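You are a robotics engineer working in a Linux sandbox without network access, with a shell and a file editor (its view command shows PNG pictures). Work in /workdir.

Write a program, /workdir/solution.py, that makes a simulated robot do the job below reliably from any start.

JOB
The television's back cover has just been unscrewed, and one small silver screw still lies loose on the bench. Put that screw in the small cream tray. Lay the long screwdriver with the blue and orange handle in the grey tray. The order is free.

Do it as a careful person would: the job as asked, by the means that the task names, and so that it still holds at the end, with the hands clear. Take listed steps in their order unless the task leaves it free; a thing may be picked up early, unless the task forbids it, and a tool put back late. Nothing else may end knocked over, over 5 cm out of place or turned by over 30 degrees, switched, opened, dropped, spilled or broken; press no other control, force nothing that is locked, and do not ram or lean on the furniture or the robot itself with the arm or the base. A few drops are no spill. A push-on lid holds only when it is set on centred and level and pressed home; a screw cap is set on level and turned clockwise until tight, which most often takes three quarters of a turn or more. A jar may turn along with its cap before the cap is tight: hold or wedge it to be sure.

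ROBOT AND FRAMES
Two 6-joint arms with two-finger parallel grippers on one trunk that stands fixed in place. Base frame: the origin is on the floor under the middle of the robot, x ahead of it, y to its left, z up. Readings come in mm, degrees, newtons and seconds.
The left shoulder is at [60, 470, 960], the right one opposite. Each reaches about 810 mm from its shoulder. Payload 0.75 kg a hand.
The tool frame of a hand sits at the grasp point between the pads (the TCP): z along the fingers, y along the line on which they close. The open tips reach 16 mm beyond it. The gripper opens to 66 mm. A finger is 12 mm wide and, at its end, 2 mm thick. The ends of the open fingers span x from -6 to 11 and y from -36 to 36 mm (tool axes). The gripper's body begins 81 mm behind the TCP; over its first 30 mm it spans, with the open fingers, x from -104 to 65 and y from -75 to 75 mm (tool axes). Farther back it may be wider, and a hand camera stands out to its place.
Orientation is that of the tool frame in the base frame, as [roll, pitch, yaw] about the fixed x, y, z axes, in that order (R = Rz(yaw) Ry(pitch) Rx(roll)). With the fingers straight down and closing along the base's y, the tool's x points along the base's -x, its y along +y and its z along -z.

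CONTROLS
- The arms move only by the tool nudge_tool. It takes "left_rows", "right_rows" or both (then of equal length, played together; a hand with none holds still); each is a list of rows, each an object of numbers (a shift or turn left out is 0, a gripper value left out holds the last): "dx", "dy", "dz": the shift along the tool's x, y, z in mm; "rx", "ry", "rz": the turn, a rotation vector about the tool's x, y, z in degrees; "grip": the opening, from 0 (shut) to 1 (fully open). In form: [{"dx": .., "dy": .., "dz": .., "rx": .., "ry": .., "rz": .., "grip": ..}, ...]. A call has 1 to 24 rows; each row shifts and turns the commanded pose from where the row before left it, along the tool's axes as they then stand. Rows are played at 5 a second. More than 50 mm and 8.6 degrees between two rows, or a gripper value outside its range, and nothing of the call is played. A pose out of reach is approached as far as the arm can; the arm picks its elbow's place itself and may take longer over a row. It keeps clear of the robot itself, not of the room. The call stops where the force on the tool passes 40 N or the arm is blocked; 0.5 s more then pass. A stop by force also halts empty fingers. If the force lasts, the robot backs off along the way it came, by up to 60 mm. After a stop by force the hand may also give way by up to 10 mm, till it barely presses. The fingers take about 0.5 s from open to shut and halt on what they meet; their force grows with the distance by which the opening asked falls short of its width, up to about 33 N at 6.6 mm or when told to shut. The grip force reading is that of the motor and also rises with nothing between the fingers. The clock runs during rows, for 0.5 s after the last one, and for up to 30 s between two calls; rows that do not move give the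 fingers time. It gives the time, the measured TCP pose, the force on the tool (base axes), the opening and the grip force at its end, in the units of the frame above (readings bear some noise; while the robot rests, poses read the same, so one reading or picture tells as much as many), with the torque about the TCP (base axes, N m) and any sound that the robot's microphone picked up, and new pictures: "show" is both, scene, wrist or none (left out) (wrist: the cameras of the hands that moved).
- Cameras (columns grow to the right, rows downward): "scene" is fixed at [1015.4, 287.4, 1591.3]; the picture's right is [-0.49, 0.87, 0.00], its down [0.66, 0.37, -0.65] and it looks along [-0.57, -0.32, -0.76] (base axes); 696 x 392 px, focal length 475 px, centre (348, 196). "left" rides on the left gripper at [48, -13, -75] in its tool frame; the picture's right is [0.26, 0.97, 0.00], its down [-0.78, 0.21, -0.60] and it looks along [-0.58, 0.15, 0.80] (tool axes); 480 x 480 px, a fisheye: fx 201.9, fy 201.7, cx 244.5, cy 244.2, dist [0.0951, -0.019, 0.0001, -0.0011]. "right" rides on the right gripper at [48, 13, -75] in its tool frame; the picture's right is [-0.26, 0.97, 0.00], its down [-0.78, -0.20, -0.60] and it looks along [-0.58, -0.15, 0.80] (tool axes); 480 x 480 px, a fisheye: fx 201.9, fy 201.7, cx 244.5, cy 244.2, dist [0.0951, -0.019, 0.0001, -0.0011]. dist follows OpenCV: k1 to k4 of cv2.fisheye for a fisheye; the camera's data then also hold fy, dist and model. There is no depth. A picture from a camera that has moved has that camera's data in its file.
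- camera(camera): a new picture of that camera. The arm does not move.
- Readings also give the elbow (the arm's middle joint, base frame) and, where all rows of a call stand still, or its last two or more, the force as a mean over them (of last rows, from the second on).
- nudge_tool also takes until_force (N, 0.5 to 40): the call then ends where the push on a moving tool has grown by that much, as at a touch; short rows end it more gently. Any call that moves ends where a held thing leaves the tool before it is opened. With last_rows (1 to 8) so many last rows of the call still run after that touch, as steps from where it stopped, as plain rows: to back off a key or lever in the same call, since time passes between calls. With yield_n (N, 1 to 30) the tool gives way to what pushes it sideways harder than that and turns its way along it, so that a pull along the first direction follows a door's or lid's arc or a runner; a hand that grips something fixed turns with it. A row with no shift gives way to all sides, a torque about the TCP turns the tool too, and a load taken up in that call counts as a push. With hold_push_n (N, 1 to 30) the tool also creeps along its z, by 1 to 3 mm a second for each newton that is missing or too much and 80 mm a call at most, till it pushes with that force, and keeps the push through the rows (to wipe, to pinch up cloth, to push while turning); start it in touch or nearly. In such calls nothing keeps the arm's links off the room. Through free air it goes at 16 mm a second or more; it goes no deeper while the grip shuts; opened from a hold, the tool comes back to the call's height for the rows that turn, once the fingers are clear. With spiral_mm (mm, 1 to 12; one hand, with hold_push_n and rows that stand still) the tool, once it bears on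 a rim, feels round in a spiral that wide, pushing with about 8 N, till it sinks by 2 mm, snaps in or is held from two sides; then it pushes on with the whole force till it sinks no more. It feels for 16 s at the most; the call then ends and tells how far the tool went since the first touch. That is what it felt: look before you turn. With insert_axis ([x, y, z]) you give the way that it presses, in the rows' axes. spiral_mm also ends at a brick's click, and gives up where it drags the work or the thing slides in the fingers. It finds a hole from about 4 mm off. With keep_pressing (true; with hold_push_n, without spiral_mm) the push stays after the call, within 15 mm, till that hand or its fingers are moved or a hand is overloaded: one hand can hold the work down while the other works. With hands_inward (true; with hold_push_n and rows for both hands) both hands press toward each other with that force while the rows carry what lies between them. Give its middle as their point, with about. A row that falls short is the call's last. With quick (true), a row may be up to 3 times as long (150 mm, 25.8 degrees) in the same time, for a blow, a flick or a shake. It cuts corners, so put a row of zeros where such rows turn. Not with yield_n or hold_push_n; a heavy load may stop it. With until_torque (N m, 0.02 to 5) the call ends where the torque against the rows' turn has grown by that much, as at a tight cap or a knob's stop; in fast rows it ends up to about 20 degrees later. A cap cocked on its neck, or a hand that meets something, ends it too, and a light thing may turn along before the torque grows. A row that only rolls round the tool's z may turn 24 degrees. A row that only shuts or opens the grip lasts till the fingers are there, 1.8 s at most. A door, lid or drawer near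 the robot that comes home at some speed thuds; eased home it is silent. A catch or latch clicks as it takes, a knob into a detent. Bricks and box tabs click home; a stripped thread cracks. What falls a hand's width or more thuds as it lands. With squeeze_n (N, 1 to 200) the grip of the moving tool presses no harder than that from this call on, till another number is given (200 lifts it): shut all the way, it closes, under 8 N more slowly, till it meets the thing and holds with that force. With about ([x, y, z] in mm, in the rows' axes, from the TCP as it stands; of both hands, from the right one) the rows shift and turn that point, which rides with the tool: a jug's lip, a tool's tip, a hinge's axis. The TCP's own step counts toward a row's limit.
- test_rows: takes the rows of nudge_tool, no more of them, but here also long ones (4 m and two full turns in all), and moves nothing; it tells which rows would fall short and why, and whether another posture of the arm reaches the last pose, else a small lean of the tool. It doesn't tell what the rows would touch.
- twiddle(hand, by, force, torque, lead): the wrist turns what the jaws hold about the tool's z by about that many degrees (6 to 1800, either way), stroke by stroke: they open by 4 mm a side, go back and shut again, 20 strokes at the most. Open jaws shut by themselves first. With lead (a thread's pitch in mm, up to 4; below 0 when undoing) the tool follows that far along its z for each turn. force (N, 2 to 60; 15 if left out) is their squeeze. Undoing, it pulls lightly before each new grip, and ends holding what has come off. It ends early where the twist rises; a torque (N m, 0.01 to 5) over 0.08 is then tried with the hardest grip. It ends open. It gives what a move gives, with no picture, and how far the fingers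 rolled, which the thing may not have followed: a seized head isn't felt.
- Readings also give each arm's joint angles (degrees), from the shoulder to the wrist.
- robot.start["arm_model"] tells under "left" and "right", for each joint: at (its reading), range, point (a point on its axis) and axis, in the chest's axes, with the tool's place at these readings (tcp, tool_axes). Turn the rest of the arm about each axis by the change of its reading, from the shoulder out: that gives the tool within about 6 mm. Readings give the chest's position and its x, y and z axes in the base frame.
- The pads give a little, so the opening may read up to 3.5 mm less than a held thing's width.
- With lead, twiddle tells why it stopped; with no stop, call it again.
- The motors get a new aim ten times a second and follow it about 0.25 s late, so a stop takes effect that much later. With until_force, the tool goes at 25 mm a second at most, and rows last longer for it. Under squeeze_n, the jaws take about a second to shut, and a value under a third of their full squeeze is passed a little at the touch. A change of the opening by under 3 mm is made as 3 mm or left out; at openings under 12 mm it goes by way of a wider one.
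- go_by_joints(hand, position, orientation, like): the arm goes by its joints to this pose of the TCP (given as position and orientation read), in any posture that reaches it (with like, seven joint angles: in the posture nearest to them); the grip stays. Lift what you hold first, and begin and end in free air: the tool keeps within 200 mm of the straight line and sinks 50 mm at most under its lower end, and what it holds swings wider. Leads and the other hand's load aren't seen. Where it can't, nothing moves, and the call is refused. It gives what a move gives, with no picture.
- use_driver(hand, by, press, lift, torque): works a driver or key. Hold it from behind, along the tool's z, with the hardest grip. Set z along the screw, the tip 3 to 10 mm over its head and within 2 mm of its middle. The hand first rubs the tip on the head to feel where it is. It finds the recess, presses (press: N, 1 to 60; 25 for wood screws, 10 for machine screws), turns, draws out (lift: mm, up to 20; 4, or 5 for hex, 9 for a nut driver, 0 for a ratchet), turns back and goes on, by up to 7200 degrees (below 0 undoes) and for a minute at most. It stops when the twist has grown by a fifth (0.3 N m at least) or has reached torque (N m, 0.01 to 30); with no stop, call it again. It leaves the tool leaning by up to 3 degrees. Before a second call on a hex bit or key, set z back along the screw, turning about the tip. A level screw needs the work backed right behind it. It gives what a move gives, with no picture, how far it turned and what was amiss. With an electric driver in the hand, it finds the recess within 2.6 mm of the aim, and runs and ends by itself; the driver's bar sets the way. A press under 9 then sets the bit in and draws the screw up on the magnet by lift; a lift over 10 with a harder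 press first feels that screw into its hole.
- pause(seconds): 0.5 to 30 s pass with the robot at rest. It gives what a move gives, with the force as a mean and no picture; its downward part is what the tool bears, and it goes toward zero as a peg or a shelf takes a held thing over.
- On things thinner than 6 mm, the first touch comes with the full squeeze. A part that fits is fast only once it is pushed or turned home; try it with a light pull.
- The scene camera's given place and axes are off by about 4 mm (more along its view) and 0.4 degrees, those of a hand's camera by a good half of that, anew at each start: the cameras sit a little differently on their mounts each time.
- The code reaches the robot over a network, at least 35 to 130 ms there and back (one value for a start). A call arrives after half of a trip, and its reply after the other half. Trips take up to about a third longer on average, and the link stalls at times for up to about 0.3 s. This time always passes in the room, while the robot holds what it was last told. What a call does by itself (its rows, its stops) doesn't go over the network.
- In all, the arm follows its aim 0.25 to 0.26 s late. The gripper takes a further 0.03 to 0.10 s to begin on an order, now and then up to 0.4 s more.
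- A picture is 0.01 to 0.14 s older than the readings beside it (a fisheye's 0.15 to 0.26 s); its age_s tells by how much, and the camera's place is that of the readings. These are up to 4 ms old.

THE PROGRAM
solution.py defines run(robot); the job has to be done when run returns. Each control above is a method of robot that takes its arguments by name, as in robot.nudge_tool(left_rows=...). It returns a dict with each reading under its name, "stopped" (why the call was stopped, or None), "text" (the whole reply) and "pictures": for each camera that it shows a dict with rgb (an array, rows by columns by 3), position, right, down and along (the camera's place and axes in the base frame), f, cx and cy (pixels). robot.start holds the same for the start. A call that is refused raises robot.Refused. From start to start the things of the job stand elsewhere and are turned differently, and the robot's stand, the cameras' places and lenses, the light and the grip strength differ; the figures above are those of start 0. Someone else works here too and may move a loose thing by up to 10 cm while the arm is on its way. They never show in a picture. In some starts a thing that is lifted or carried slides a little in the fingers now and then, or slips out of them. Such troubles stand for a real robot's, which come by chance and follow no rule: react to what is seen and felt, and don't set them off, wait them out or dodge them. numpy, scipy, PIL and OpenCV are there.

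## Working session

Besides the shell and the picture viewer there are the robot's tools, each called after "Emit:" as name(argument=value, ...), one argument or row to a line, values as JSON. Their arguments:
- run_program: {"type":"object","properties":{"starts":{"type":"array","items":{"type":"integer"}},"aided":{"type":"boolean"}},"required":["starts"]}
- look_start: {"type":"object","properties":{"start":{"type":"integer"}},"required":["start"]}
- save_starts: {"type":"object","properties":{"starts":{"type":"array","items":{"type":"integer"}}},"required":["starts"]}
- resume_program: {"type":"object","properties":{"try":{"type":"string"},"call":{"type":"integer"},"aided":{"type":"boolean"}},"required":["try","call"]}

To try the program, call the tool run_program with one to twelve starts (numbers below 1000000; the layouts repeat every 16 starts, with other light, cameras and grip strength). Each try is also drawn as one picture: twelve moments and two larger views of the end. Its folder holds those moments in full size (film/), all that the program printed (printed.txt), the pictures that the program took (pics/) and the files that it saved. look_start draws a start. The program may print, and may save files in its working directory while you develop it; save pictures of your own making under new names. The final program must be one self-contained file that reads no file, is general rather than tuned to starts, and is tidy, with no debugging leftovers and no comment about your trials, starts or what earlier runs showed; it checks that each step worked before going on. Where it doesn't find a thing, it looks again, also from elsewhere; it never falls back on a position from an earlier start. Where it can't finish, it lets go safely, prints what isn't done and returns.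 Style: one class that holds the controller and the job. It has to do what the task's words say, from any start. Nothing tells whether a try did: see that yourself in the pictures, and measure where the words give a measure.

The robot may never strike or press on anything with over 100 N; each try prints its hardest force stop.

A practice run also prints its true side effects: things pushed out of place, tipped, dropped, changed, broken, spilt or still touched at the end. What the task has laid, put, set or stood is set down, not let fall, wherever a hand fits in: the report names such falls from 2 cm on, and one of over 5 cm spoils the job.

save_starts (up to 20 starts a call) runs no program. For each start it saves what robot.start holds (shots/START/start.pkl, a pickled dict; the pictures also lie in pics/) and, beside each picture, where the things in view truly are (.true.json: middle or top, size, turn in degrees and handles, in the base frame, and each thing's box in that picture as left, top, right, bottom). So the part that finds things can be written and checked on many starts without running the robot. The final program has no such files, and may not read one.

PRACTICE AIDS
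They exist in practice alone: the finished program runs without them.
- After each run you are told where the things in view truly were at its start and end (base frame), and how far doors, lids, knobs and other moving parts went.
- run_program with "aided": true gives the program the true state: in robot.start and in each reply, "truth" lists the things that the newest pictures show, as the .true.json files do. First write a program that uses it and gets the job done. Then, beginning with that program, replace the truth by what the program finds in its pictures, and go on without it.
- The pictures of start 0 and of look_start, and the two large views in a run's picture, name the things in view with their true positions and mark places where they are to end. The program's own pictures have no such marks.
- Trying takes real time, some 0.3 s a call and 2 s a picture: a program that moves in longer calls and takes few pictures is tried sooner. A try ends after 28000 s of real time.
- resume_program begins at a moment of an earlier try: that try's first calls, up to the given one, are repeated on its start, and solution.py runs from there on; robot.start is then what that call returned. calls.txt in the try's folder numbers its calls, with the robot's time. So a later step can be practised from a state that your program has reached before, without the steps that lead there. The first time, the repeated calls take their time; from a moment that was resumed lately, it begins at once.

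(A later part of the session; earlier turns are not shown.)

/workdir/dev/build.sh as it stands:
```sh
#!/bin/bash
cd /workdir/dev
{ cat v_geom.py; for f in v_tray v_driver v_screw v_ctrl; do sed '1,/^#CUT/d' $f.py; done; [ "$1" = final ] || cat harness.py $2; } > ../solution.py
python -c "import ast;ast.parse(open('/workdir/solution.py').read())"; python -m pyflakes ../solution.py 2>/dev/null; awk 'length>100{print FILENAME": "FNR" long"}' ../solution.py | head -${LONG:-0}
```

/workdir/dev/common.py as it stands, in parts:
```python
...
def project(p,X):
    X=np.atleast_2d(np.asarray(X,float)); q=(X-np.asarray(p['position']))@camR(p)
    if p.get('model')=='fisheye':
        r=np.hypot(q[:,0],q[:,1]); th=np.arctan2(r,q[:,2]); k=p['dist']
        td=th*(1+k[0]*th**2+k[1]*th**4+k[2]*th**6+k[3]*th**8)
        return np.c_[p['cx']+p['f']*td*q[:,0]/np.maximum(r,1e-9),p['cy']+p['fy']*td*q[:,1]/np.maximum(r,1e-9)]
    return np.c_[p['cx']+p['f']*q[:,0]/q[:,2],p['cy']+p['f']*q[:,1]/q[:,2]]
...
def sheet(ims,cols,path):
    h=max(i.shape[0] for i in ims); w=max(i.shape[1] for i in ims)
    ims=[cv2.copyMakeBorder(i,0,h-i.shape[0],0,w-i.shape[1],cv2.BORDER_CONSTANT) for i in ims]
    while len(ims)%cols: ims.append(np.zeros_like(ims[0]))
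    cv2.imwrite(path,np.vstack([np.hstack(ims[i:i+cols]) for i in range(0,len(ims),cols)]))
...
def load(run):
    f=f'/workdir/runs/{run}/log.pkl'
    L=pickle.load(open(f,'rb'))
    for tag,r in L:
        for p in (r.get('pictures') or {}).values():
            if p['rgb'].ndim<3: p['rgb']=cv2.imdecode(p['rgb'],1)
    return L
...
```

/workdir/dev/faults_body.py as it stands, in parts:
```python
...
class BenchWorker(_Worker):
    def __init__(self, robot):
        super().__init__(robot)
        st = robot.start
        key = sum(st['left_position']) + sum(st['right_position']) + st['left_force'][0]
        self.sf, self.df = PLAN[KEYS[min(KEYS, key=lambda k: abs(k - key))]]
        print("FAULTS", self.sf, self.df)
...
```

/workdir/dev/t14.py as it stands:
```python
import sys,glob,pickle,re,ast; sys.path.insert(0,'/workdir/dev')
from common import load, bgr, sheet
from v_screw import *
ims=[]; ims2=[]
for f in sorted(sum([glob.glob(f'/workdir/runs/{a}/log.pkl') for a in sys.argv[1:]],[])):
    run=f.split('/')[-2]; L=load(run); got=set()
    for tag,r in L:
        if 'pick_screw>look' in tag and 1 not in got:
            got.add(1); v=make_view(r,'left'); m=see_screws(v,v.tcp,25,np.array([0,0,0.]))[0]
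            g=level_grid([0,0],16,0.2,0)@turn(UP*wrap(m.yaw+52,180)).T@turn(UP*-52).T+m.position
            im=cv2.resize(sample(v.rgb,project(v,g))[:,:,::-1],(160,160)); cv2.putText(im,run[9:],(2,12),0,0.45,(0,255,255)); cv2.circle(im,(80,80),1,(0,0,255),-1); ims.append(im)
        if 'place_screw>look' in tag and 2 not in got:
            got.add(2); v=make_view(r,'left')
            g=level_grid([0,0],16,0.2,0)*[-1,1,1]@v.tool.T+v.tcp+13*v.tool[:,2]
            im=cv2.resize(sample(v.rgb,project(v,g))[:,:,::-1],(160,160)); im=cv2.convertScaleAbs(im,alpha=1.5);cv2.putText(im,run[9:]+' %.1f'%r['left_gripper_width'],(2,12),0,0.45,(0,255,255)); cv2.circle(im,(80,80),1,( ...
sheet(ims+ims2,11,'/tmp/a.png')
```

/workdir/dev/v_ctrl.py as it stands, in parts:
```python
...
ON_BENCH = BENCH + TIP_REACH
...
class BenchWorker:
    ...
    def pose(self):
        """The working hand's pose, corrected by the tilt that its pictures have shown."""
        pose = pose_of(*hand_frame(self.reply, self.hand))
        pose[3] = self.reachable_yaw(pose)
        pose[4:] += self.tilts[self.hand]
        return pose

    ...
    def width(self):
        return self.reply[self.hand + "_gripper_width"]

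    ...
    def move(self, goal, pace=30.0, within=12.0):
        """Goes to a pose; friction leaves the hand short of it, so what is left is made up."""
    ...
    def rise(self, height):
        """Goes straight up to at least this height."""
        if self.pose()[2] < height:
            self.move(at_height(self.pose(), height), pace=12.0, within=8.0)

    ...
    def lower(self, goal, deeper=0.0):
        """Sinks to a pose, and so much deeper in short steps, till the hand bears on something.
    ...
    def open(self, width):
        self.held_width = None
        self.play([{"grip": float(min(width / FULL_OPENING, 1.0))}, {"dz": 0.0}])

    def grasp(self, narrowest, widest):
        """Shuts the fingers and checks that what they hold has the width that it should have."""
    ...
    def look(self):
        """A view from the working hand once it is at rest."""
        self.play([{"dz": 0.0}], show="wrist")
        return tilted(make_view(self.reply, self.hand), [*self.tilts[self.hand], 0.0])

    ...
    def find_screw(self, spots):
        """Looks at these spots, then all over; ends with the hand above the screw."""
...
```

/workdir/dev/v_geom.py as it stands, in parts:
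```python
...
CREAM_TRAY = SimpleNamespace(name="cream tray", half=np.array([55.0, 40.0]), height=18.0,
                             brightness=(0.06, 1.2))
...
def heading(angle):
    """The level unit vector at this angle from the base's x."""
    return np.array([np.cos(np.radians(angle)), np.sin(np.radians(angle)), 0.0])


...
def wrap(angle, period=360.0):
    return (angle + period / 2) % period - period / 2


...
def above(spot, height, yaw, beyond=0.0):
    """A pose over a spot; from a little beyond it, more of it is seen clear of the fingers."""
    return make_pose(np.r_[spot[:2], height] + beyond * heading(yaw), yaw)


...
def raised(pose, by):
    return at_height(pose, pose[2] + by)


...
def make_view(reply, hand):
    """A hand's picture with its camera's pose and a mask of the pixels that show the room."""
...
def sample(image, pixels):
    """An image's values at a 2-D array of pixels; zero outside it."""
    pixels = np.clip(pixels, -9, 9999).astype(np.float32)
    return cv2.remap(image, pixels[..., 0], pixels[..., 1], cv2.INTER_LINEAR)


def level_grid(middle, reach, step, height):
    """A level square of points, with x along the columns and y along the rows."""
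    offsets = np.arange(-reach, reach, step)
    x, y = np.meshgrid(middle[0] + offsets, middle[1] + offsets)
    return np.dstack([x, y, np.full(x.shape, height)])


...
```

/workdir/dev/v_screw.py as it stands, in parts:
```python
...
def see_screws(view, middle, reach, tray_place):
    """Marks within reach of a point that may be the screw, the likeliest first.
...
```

View /tmp/a.png

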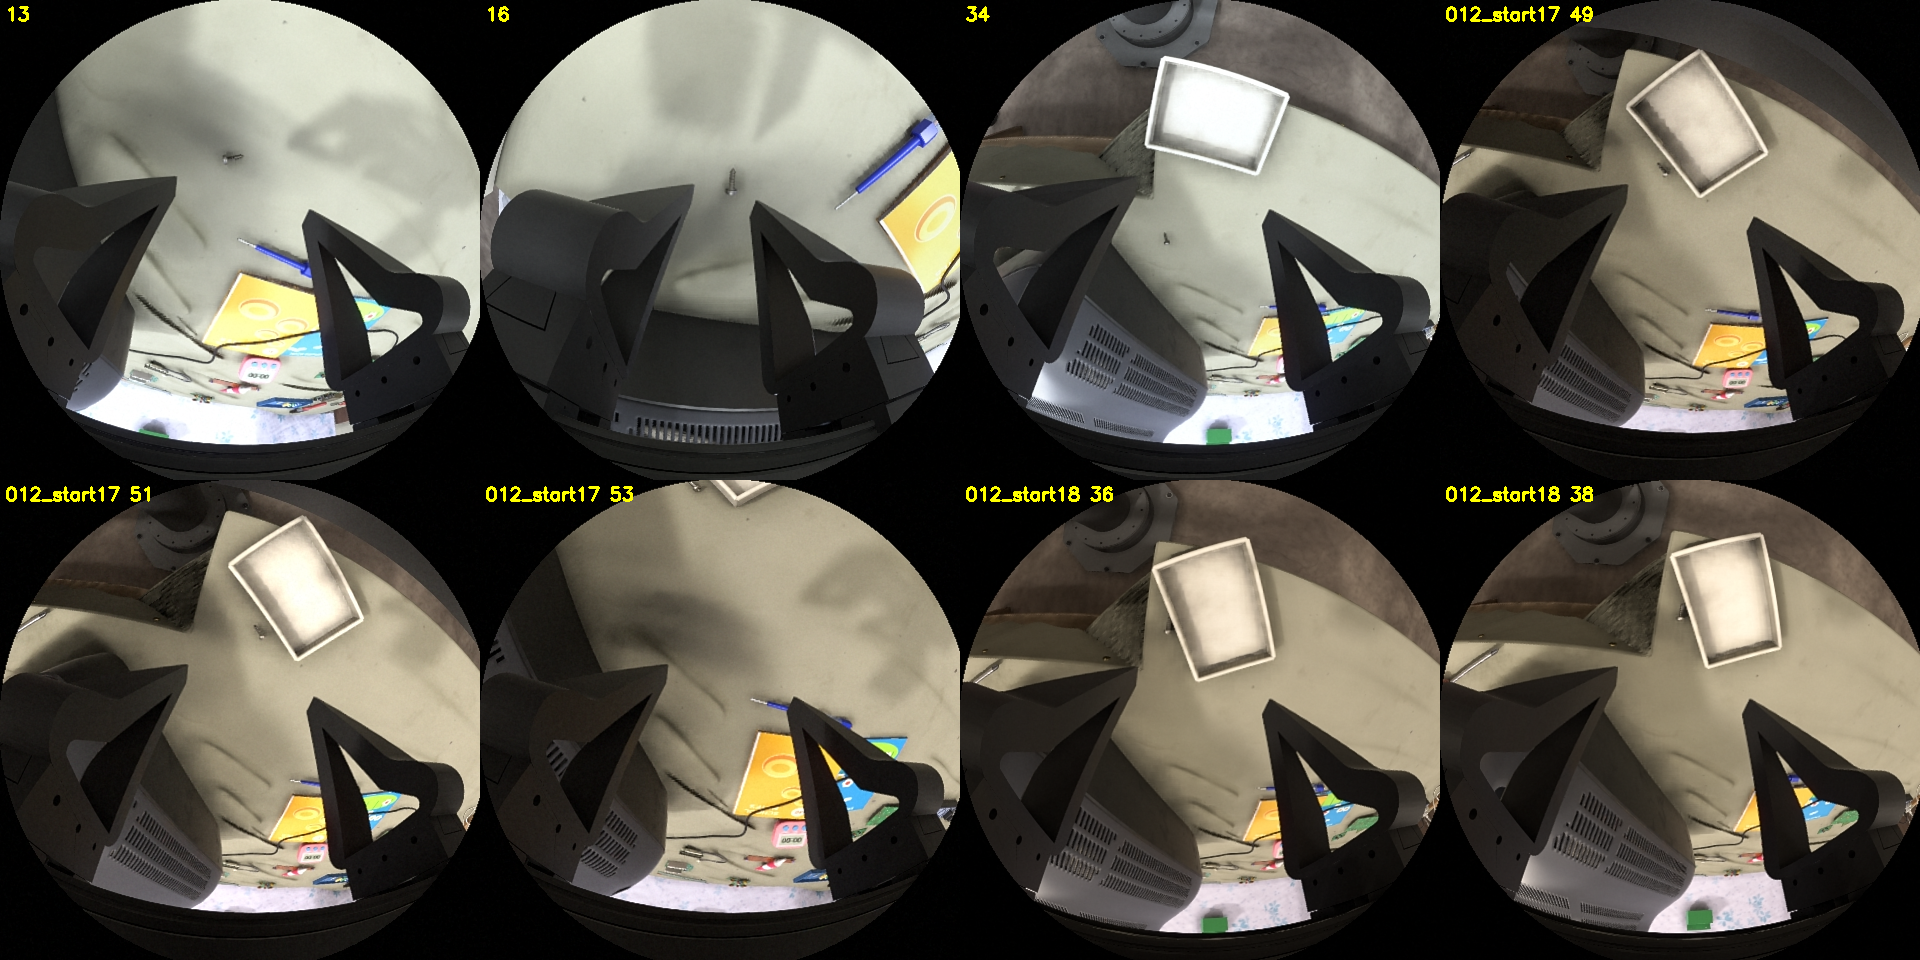

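```bash
cd /workdir && sed -i "s/    for tag,r in L:/    for tag,r in L:\n        if 'left' not in (r.get('pictures') or {}): continue/" dev/t14.py && python dev/t14.py '007*' '008*' '010*' '012*' && cp /tmp/a.png /tmp/b.png
```

```text
(no output)
```

View /tmp/b.png

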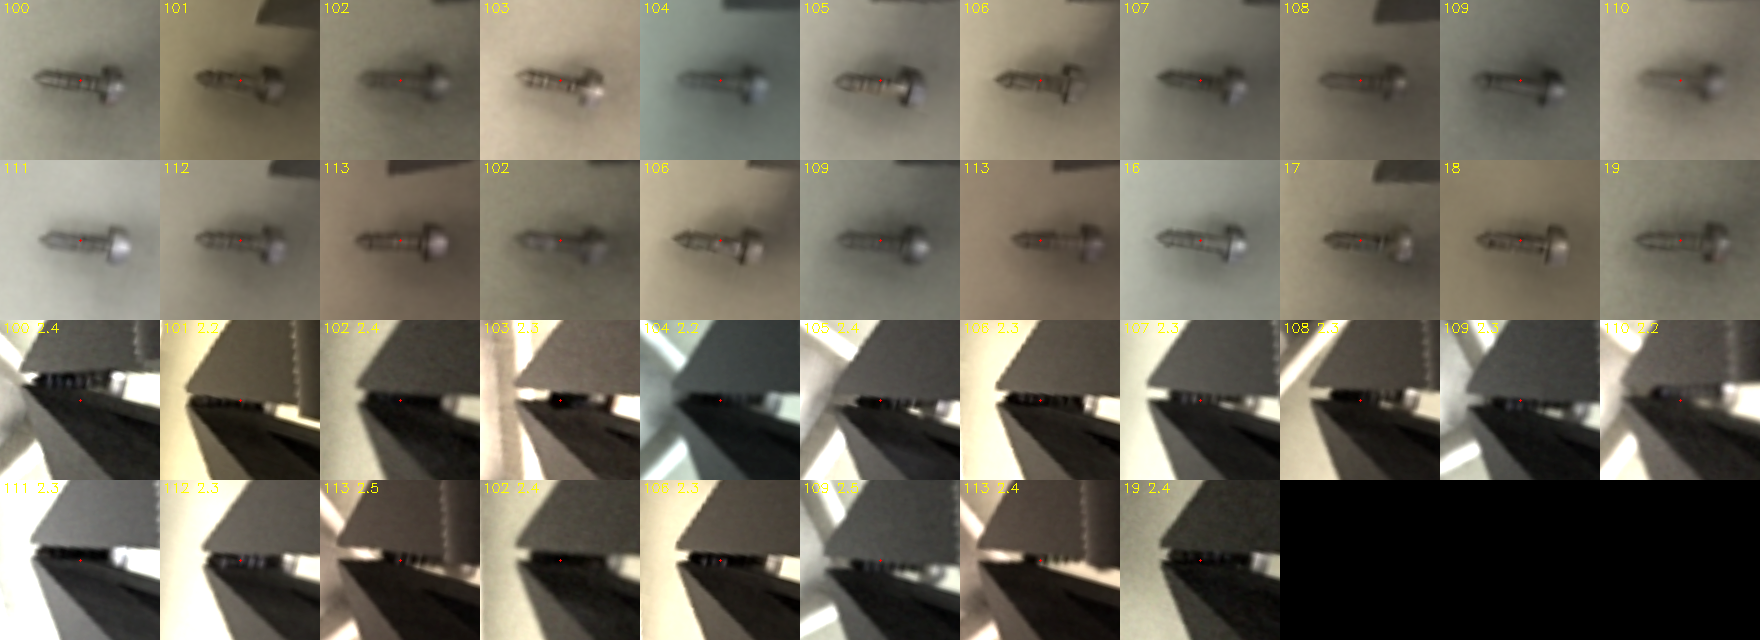

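```bash
cd /workdir/dev && cat > /tmp/exp.py <<'E'


def _run(robot):
    w = BenchWorker(robot); w.hands = ["left"]; w.hand = "left"; w.tray = CREAM_TRAY
    w.place = np.array([0., 0., 0.])
    mark = w.find_screw([])
    head = -52.0
    for off in (3, 6, 9, 12, 4.5, 7.5, 0, -3):
        w.open(30.0)
        for _ in range(2):
            yaw = head + wrap(mark.yaw - head, 180)
            w.move(above(mark.position, ON_BENCH + 36, yaw), pace=12.0, within=5.0)
            marks = see_screws(w.look(), mark.position, 45, w.place)
            if not marks or marks[0].doubt > 5.5:
                mark = w.find_screw([]); continue
            mark = marks[0]
        yaw = head = head + wrap(mark.yaw - head, 180)
        goal = above(mark.position, ON_BENCH, yaw, off)
        w.move(raised(goal, 24), pace=6.0, within=4.0)
        w.lower(goal, deeper=6.0)
        w.look()
        d = w.pose()[:3] - mark.position
        line = f"off {off} yaw {yaw:.0f} along {d @ heading(yaw):.1f} across {d @ heading(yaw + 90):.1f} z {w.pose()[2]:.1f}"
        try:
            w.grasp(0.8, 20); line += f" width {w.width()}"
            w.rise(775); w.look(); line += f" lifted {w.width()}"
            goal = above(mark.position, w.picked_at[2] + 1, -52)
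            w.move(raised(goal, 24), pace=10.0, within=4.0); w.lower(goal); w.open(20); head = -52
        except RuntimeError as e: line += " FAIL " + str(e)
        w.rise(775)
        print(line)
E
./build.sh dev /tmp/exp.py
```

```text
(no output)
```

Emit:
run_program(
  starts=[16,18],
  aided=true,
)

```text
start 16: the program ran to its end; ended at 343 s after 288 calls; force stops 0; side effects: none; picture: runs/013_start16/film.png
truly, at the start (base frame, mm): screw tray top [355.0, 268.0, 722.0], turned 85.0 degrees; cross-head screwdriver middle [512.0, -89.0, 733.0], turned 114.0 degrees; scrap tray top [570.0, -430.0, 722.0], turned -90.0 degrees; screw tray middle [355.0, 268.0, 729.0], turned 85.0 degrees
truly, at the end (base frame, mm): cover screw middle [513.0, 311.0, 723.0], turned 75.0 degrees; screw tray top [355.0, 268.0, 722.0], turned 85.0 degrees; cross-head screwdriver middle [512.0, -89.0, 733.0], turned 114.0 degrees; scrap tray top [570.0, -430.0, 722.0], turned -90.0 degrees; screw tray middle [355.0, 268.0, 729.0], turned 85.0 degrees; blue mains tester middle [615.0, 474.0, 727.0], turned -87.0 degrees; yellow notebook middle [739.0, 517.0, 725.0], turned -80.0 degrees; yellow notebook cover middle [739.0, 518.0, 728.0], turned to -0.0 degrees (shut 0.0, open 180.0); blue notebook cover middle [706.0, 636.0, 725.0], turned to -0.0 degrees (shut 0.0, open 180.0); tube television middle [791.0, 53.0, 878.0], turned -59.0 degrees; television back cover middle [791.0, 53.0, 933.0], turned -59.0 degrees
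truly, parts that move: yellow notebook cover turns from 0 (shut) to 180 (open) degrees: -0 at the start, -0 to -0 on the way, -0 at the end; blue notebook cover turns from 0 (shut) to 180 (open) degrees: -0 at the start, -0 to -0 on the way, -0 at the end; timer second key slides from 0 (shut) to 2 (open) mm: -0 at the start, -0 to -0 on the way, -0 at the end; timer minute key slides from 0 (shut) to 2 (open) mm: -0 at the start, -0 to -0 on the way, -0 at the end; timer start key slides from 0 (shut) to 2 (open) mm: -0 at the start, -0 to -0 on the way, -0 at the end
off 3 yaw -52 along 2.0 across -2.3 z 736.7 width 2.4 lifted 2.4
off 6 yaw -58 along 4.9 across -0.5 z 736.5 width 2.4 lifted 2.4
off 9 yaw -55 along 7.0 across -3.1 z 736.6 FAIL the fingers shut to 0.0 mm
off 12 yaw -83 along 10.8 across -4.4 z 736.7 width 6.6 lifted 6.6
off 4.5 yaw -57 along 2.9 across -2.9 z 736.4 width 6.3 lifted 6.3
off 7.5 yaw -27 along 5.0 across -1.6 z 736.6 width 6.6 lifted 6.6
off 0 yaw -105 along -0.7 across -1.3 z 736.5 FAIL the fingers shut to 0.0 mm
off -3 yaw -67 along -5.6 across -1.0 z 736.3 FAIL the fingers shut to 0.0 mm

start 18: the program ran to its end; ended at 268 s after 265 calls; force stops 0; side effects: none; picture: runs/013_start18/film.png
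truly, at the start (base frame, mm): cover screw middle [457.0, 463.0, 723.0], turned -129.0 degrees; screw tray top [281.0, 382.0, 722.0], turned 30.0 degrees; cross-head screwdriver middle [412.0, 11.0, 733.0], turned 114.0 degrees; screw tray middle [281.0, 382.0, 729.0], turned 30.0 degrees; television back cover middle [691.0, 153.0, 933.0], turned -59.0 degrees; tube television middle [691.0, 153.0, 878.0], turned -59.0 degrees; blue mains tester middle [515.0, 574.0, 727.0], turned -87.0 degrees
truly, at the end (base frame, mm): cover screw middle [420.0, 484.0, 723.0], turned -113.0 degrees; screw tray top [281.0, 382.0, 722.0], turned 30.0 degrees; cross-head screwdriver middle [412.0, 11.0, 733.0], turned 114.0 degrees; blue mains tester middle [515.0, 574.0, 727.0], turned -87.0 degrees; screw tray middle [281.0, 382.0, 729.0], turned 30.0 degrees; yellow notebook cover middle [639.0, 618.0, 728.0], turned to -0.0 degrees (shut 0.0, open 180.0); yellow notebook middle [639.0, 617.0, 725.0], turned -80.0 degrees; blue notebook middle [606.0, 735.0, 722.0], turned -72.0 degrees; blue notebook cover middle [606.0, 736.0, 725.0], turned to -0.0 degrees (shut 0.0, open 180.0); timer start key middle [741.0, 670.0, 743.0], slid to -0.0 (shut 0.0, open 2.0); timer second key middle [737.0, 690.0, 743.0], slid to -0.0 (shut 0.0, open 2.0); pink kitchen timer middle [762.0, 695.0, 743.0], turned -78.0 degrees; tube television middle [691.0, 153.0, 878.0], turned -59.0 degrees
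truly, parts that move: yellow notebook cover turns from 0 (shut) to 180 (open) degrees: -0 at the start, -0 to -0 on the way, -0 at the end; blue notebook cover turns from 0 (shut) to 180 (open) degrees: -0 at the start, -0 to -0 on the way, -0 at the end; timer start key slides from 0 (shut) to 2 (open) mm: -0 at the start, -0 to -0 on the way, -0 at the end; timer second key slides from 0 (shut) to 2 (open) mm: -0 at the start, -0 to -0 on the way, -0 at the end; timer minute key slides from 0 (shut) to 2 (open) mm: -0 at the start, -0 to -0 on the way, -0 at the end
off 3 yaw -50 along 3.8 across -0.1 z 736.6 width 6.6 lifted 6.6
off 6 yaw -50 along 5.1 across -2.1 z 737.0 width 6.8 lifted 6.8
off 9 yaw -56 along 9.3 across -0.2 z 737.1 width 6.5 lifted 6.5
off 12 yaw -60 along 12.6 across -0.0 z 736.9 width 6.1 lifted 6.1
off 4.5 yaw -61 along 5.1 across 0.7 z 737.1 width 6.5 lifted 6.5
off 7.5 yaw -58 along 7.4 across -0.3 z 736.8 width 6.8 lifted 6.8
off 0 yaw -53 along 0.9 across 1.0 z 736.9 width 6.3 lifted 6.3
off -3 yaw -50 along -5.6 across -2.2 z 736.9 width 2.2 lifted 2.2
```

```bash
cd /workdir && cat > dev/t15.py <<'E'
import sys,glob,pickle,re,ast; sys.path.insert(0,'/workdir/dev')
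from common import load, bgr, sheet
from v_screw import *
ims=[]
for f in sorted(sum([glob.glob(f'/workdir/runs/{a}/log.pkl') for a in sys.argv[1:]],[])):
    run=f.split('/')[-2]; L=load(run)
    for n,(tag,r) in enumerate(L):
        if 'left' not in (r.get('pictures') or {}) or r['left_position'][2]>742: continue
        v=make_view(r,'left')
        g=level_grid([0,0],24,0.2,0)*[-1,1,1]@v.tool.T+v.tcp+13*v.tool[:,2]
        im=sample(v.rgb,project(v,g))[:,:,::-1]; im=cv2.convertScaleAbs(im,alpha=1.3)
        cv2.putText(im,run[9:]+' %d w=%.1f'%(n,L[n+1][1]['left_gripper_width']),(2,12),0,0.5,(0,255,255))
        for x in (-11,0,6): cv2.line(im,(120+5*x,110),(120+5*x,130),(0,0,255))
        ims.append(im)
sheet(ims,8,'/tmp/b.png')
E
python dev/t15.py '013*'
```

```text
(no output)
```

View /tmp/b.png

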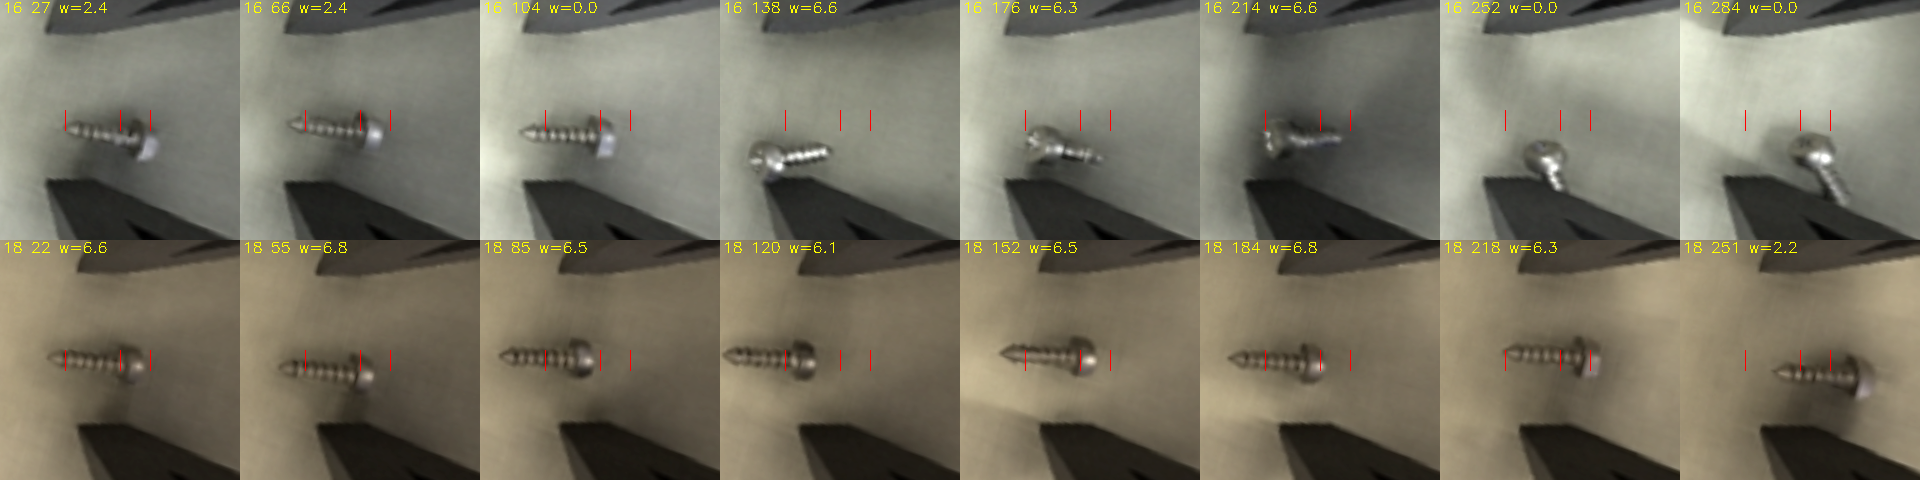

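```bash
cd /workdir && cat > dev/t16.py <<'E'
import sys,glob,pickle,numpy as np
n=0
for f in sorted(glob.glob('/workdir/runs/*/log.pkl')):
    L=pickle.load(open(f,'rb')); first={}; rep=set(); touched=set()
    if not any(r.get('truth') for _,r in L): continue
    n+=1
    for i,(tag,r) in enumerate(L):
        if r.get('left_position',[0,0,999])[2]<742: touched.add('cover screw')
        if r.get('right_position',[0,0,999])[2]<760: touched.add('cross-head screwdriver')
        for t in r.get('truth') or []:
            if 'centre' not in t or t['name'] in touched: continue
            p=np.array(t['centre']); k=t['name']
            first.setdefault(k,p)
            if np.linalg.norm(p-first[k])>6 and k not in rep: rep.add(k); print(f.split('/')[-2],i,tag[-30:],k,first[k],p)
print(n,'aided logs')
E
python dev/t16.py; for s in 16 18 19; do echo == $s; awk '/lay_driver/{f=1} f' runs/012_start$s/trace.txt | grep -B3 -E "w (0\.[0-9]|[0-9]\.[0-9]|1[0-9]\.[0-9]) |left the tool" | grep -E "^[0-9]|see_d" | sed 's/lay_driver>//;s/>play//;s/>travel//;s/, /,/g;s/pick_driver>pick_driver/pd/;s/place_driver>place_driver/pl/' | cut -c1-140 | head -20; done
```

```text
003_start1 46 open scrap tray [ 420. -380.  745.] [ 408. -390.  745.]
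003_start7 52 open scrap tray [ 370. -430.  745.] [ 358. -440.  745.]
005_start2 23 open screw tray [281. 382. 729.] [281. 375. 729.]
005_start9 24 open screw tray [280. 285. 729.] [279. 291. 729.]
28 aided logs
== 16
204 301.4 place_driver>drop>move [559.5,-232.1,844.7,115.9,9.1,-8.0] F [21.4,9.6,-5.3] w 30.0 32.7 
205 302.6 place_driver [559.6,-232.5,846.1,115.9,9.1,-8.1] F [16.8,8.1,-5.0] w 45.9 0.1 
206 304.0 place_driver>drop [559.4,-232.6,846.2,115.9,9.1,-8.1] F [20.5,8.9,-4.3] w 0.0 23.0 
228 330.9 pd>lower [510.7,-253.0,746.1,109.4,5.5,-10.6] F [-0.8,0.2,5.6] w 48.0 0.1 
229 331.7 pd>lower [510.1,-253.1,743.1,109.5,5.5,-10.5] F [-3.7,-0.5,5.4] w 48.0 0.1 
230 333.1 pd>grasp [511.5,-253.1,743.2,109.2,5.5,-10.9] F [-6.1,-2.0,5.6] w 30.3 33.1 
231 336.3 pl>rise>move [505.6,-256.6,820.0,109.4,4.6,-8.8] F [8.3,3.3,1.8] w 0.0 26.0 stopped in row 10 (right hand): the held thing left th
257 368.2 pd>lower [587.7,-223.4,743.9,114.7,9.1,-9.7] F [-5.9,-2.3,5.1] w 48.0 0.1 
258 369.1 pd>lower [587.6,-223.7,742.9,114.7,9.1,-9.7] F [-9.4,-4.9,6.9] w 48.0 0.5 
259 370.5 pd>grasp [587.9,-223.2,742.7,115.2,9.3,-9.8] F [-4.9,-2.2,6.7] w 30.0 32.8 
260 373.4 pl>rise>move [581.7,-225.4,814.0,115.3,8.3,-7.4] F [-2.6,-1.0,0.6] w 0.0 24.7 stopped in row 10 (right hand): the held thing left 
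261 374.4 withdraw>rise>move [581.7,-225.4,814.0,115.3,8.3,-7.4] F [6.9,3.1,-1.5] w 0.0 24.7 
== 18
108 148.0 pd>lower [446.6,-73.6,742.9,110.0,6.3,-7.8] F [-5.3,-5.9,5.1] w 48.0 0.1 
109 148.8 pd>lower [446.4,-73.6,742.2,110.0,6.3,-7.8] F [-5.4,-5.2,6.0] w 48.0 0.0 
110 150.1 pd>grasp [446.8,-73.3,742.0,110.0,6.3,-8.0] F [-1.2,-2.0,5.2] w 29.8 33.0 
111 152.8 place_driver>rise>move [442.3,-79.6,802.9,110.0,4.4,-6.6] F [-3.0,-3.7,0.2] w 0.0 25.0 stopped in row 8 (right hand): the held thi
112 153.9 withdraw>rise>move [439.4,-82.2,802.5,109.9,3.7,-5.7] F [-1.4,0.4,-6.7] w 0.0 25.4 
113 155.1 withdraw>rise>move [440.5,-81.2,811.9,109.9,4.0,-6.0] F [-1.7,-1.4,-8.3] w 0.0 25.2 
136 182.7 pd>lower [483.2,-61.2,745.1,111.1,7.2,-7.6] F [-2.8,-2.5,4.7] w 48.0 0.0 
137 183.4 pd>lower [482.4,-62.0,741.2,111.1,7.1,-7.4] F [-8.9,-7.8,5.4] w 48.0 0.0 
138 184.8 pd>grasp [482.7,-61.9,741.1,110.7,7.1,-7.5] F [-3.4,-3.8,6.0] w 31.6 33.0 
139 187.7 pl>rise>move [477.3,-68.2,813.5,110.5,5.3,-5.9] F [-4.7,-4.8,-1.0] w 0.0 25.6 stopped in row 10 (right hand): the held thing left 
140 188.7 withdraw>rise>move [476.6,-68.4,813.3,110.4,5.2,-5.6] F [-1.3,-0.7,-2.0] w 0.0 25.5 
162 215.9 pd>lower [484.4,-68.5,751.6,109.1,7.3,-8.1] F [1.0,1.6,4.2] w 48.0 0.0 
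163 216.9 pd>lower [481.0,-71.8,742.5,109.1,6.3,-7.2] F [-14.3,-12.4,4.9] w 48.0 0.0 
164 218.2 pd>grasp [481.4,-71.7,742.4,109.1,6.5,-7.3] F [-15.6,-15.0,5.3] w 31.9 32.7 
165 220.6 pl>rise>move [476.0,-77.5,782.8,109.1,4.6,-5.6] F [1.0,-0.4,-1.0] w 0.0 25.5 stopped in row 7 (right hand): the held thing left th
166 221.9 withdraw>rise>move [470.7,-82.3,797.6,109.0,3.3,-4.3] F [1.0,0.0,-8.7] w 0.0 25.0 
167 223.1 withdraw>rise>move [476.5,-76.6,816.6,109.0,4.7,-5.7] F [10.8,9.3,-5.0] w 0.0 25.2 
188 249.5 pd>lower [489.4,-67.0,745.4,118.8,8.1,-6.8] F [-11.0,-9.5,4.6] w 48.0 0.0 
189 250.2 pd>lower [488.8,-67.7,741.9,118.7,7.9,-6.6] F [-14.7,-12.0,6.3] w 48.0 0.0 
190 251.6 pd>grasp [488.9,-67.5,741.7,118.7,7.9,-6.6] F [-16.9,-16.9,6.3] w 29.5 33.5 
== 19
74 101.8 pd>lower [442.4,-60.4,742.5,114.1,4.4,-10.8] F [-6.3,-6.9,5.2] w 48.0 0.1 
75 102.5 pd>lower [442.6,-60.5,742.0,114.1,4.4,-10.8] F [-7.2,-8.9,6.9] w 48.1 1.0 
76 103.9 pd>grasp [442.6,-60.2,741.6,114.1,4.4,-10.8] F [-6.4,-5.5,7.1] w 29.7 25.8 
77 106.9 place_driver>rise>move [438.9,-65.1,814.2,114.2,2.7,-9.4] F [8.8,10.3,1.3] w 0.0 20.1 stopped in row 10 (right hand): the held thin
78 107.9 withdraw>rise>move [438.7,-65.2,813.8,114.2,2.7,-9.4] F [9.6,12.3,-1.5] w 0.0 20.3 
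```

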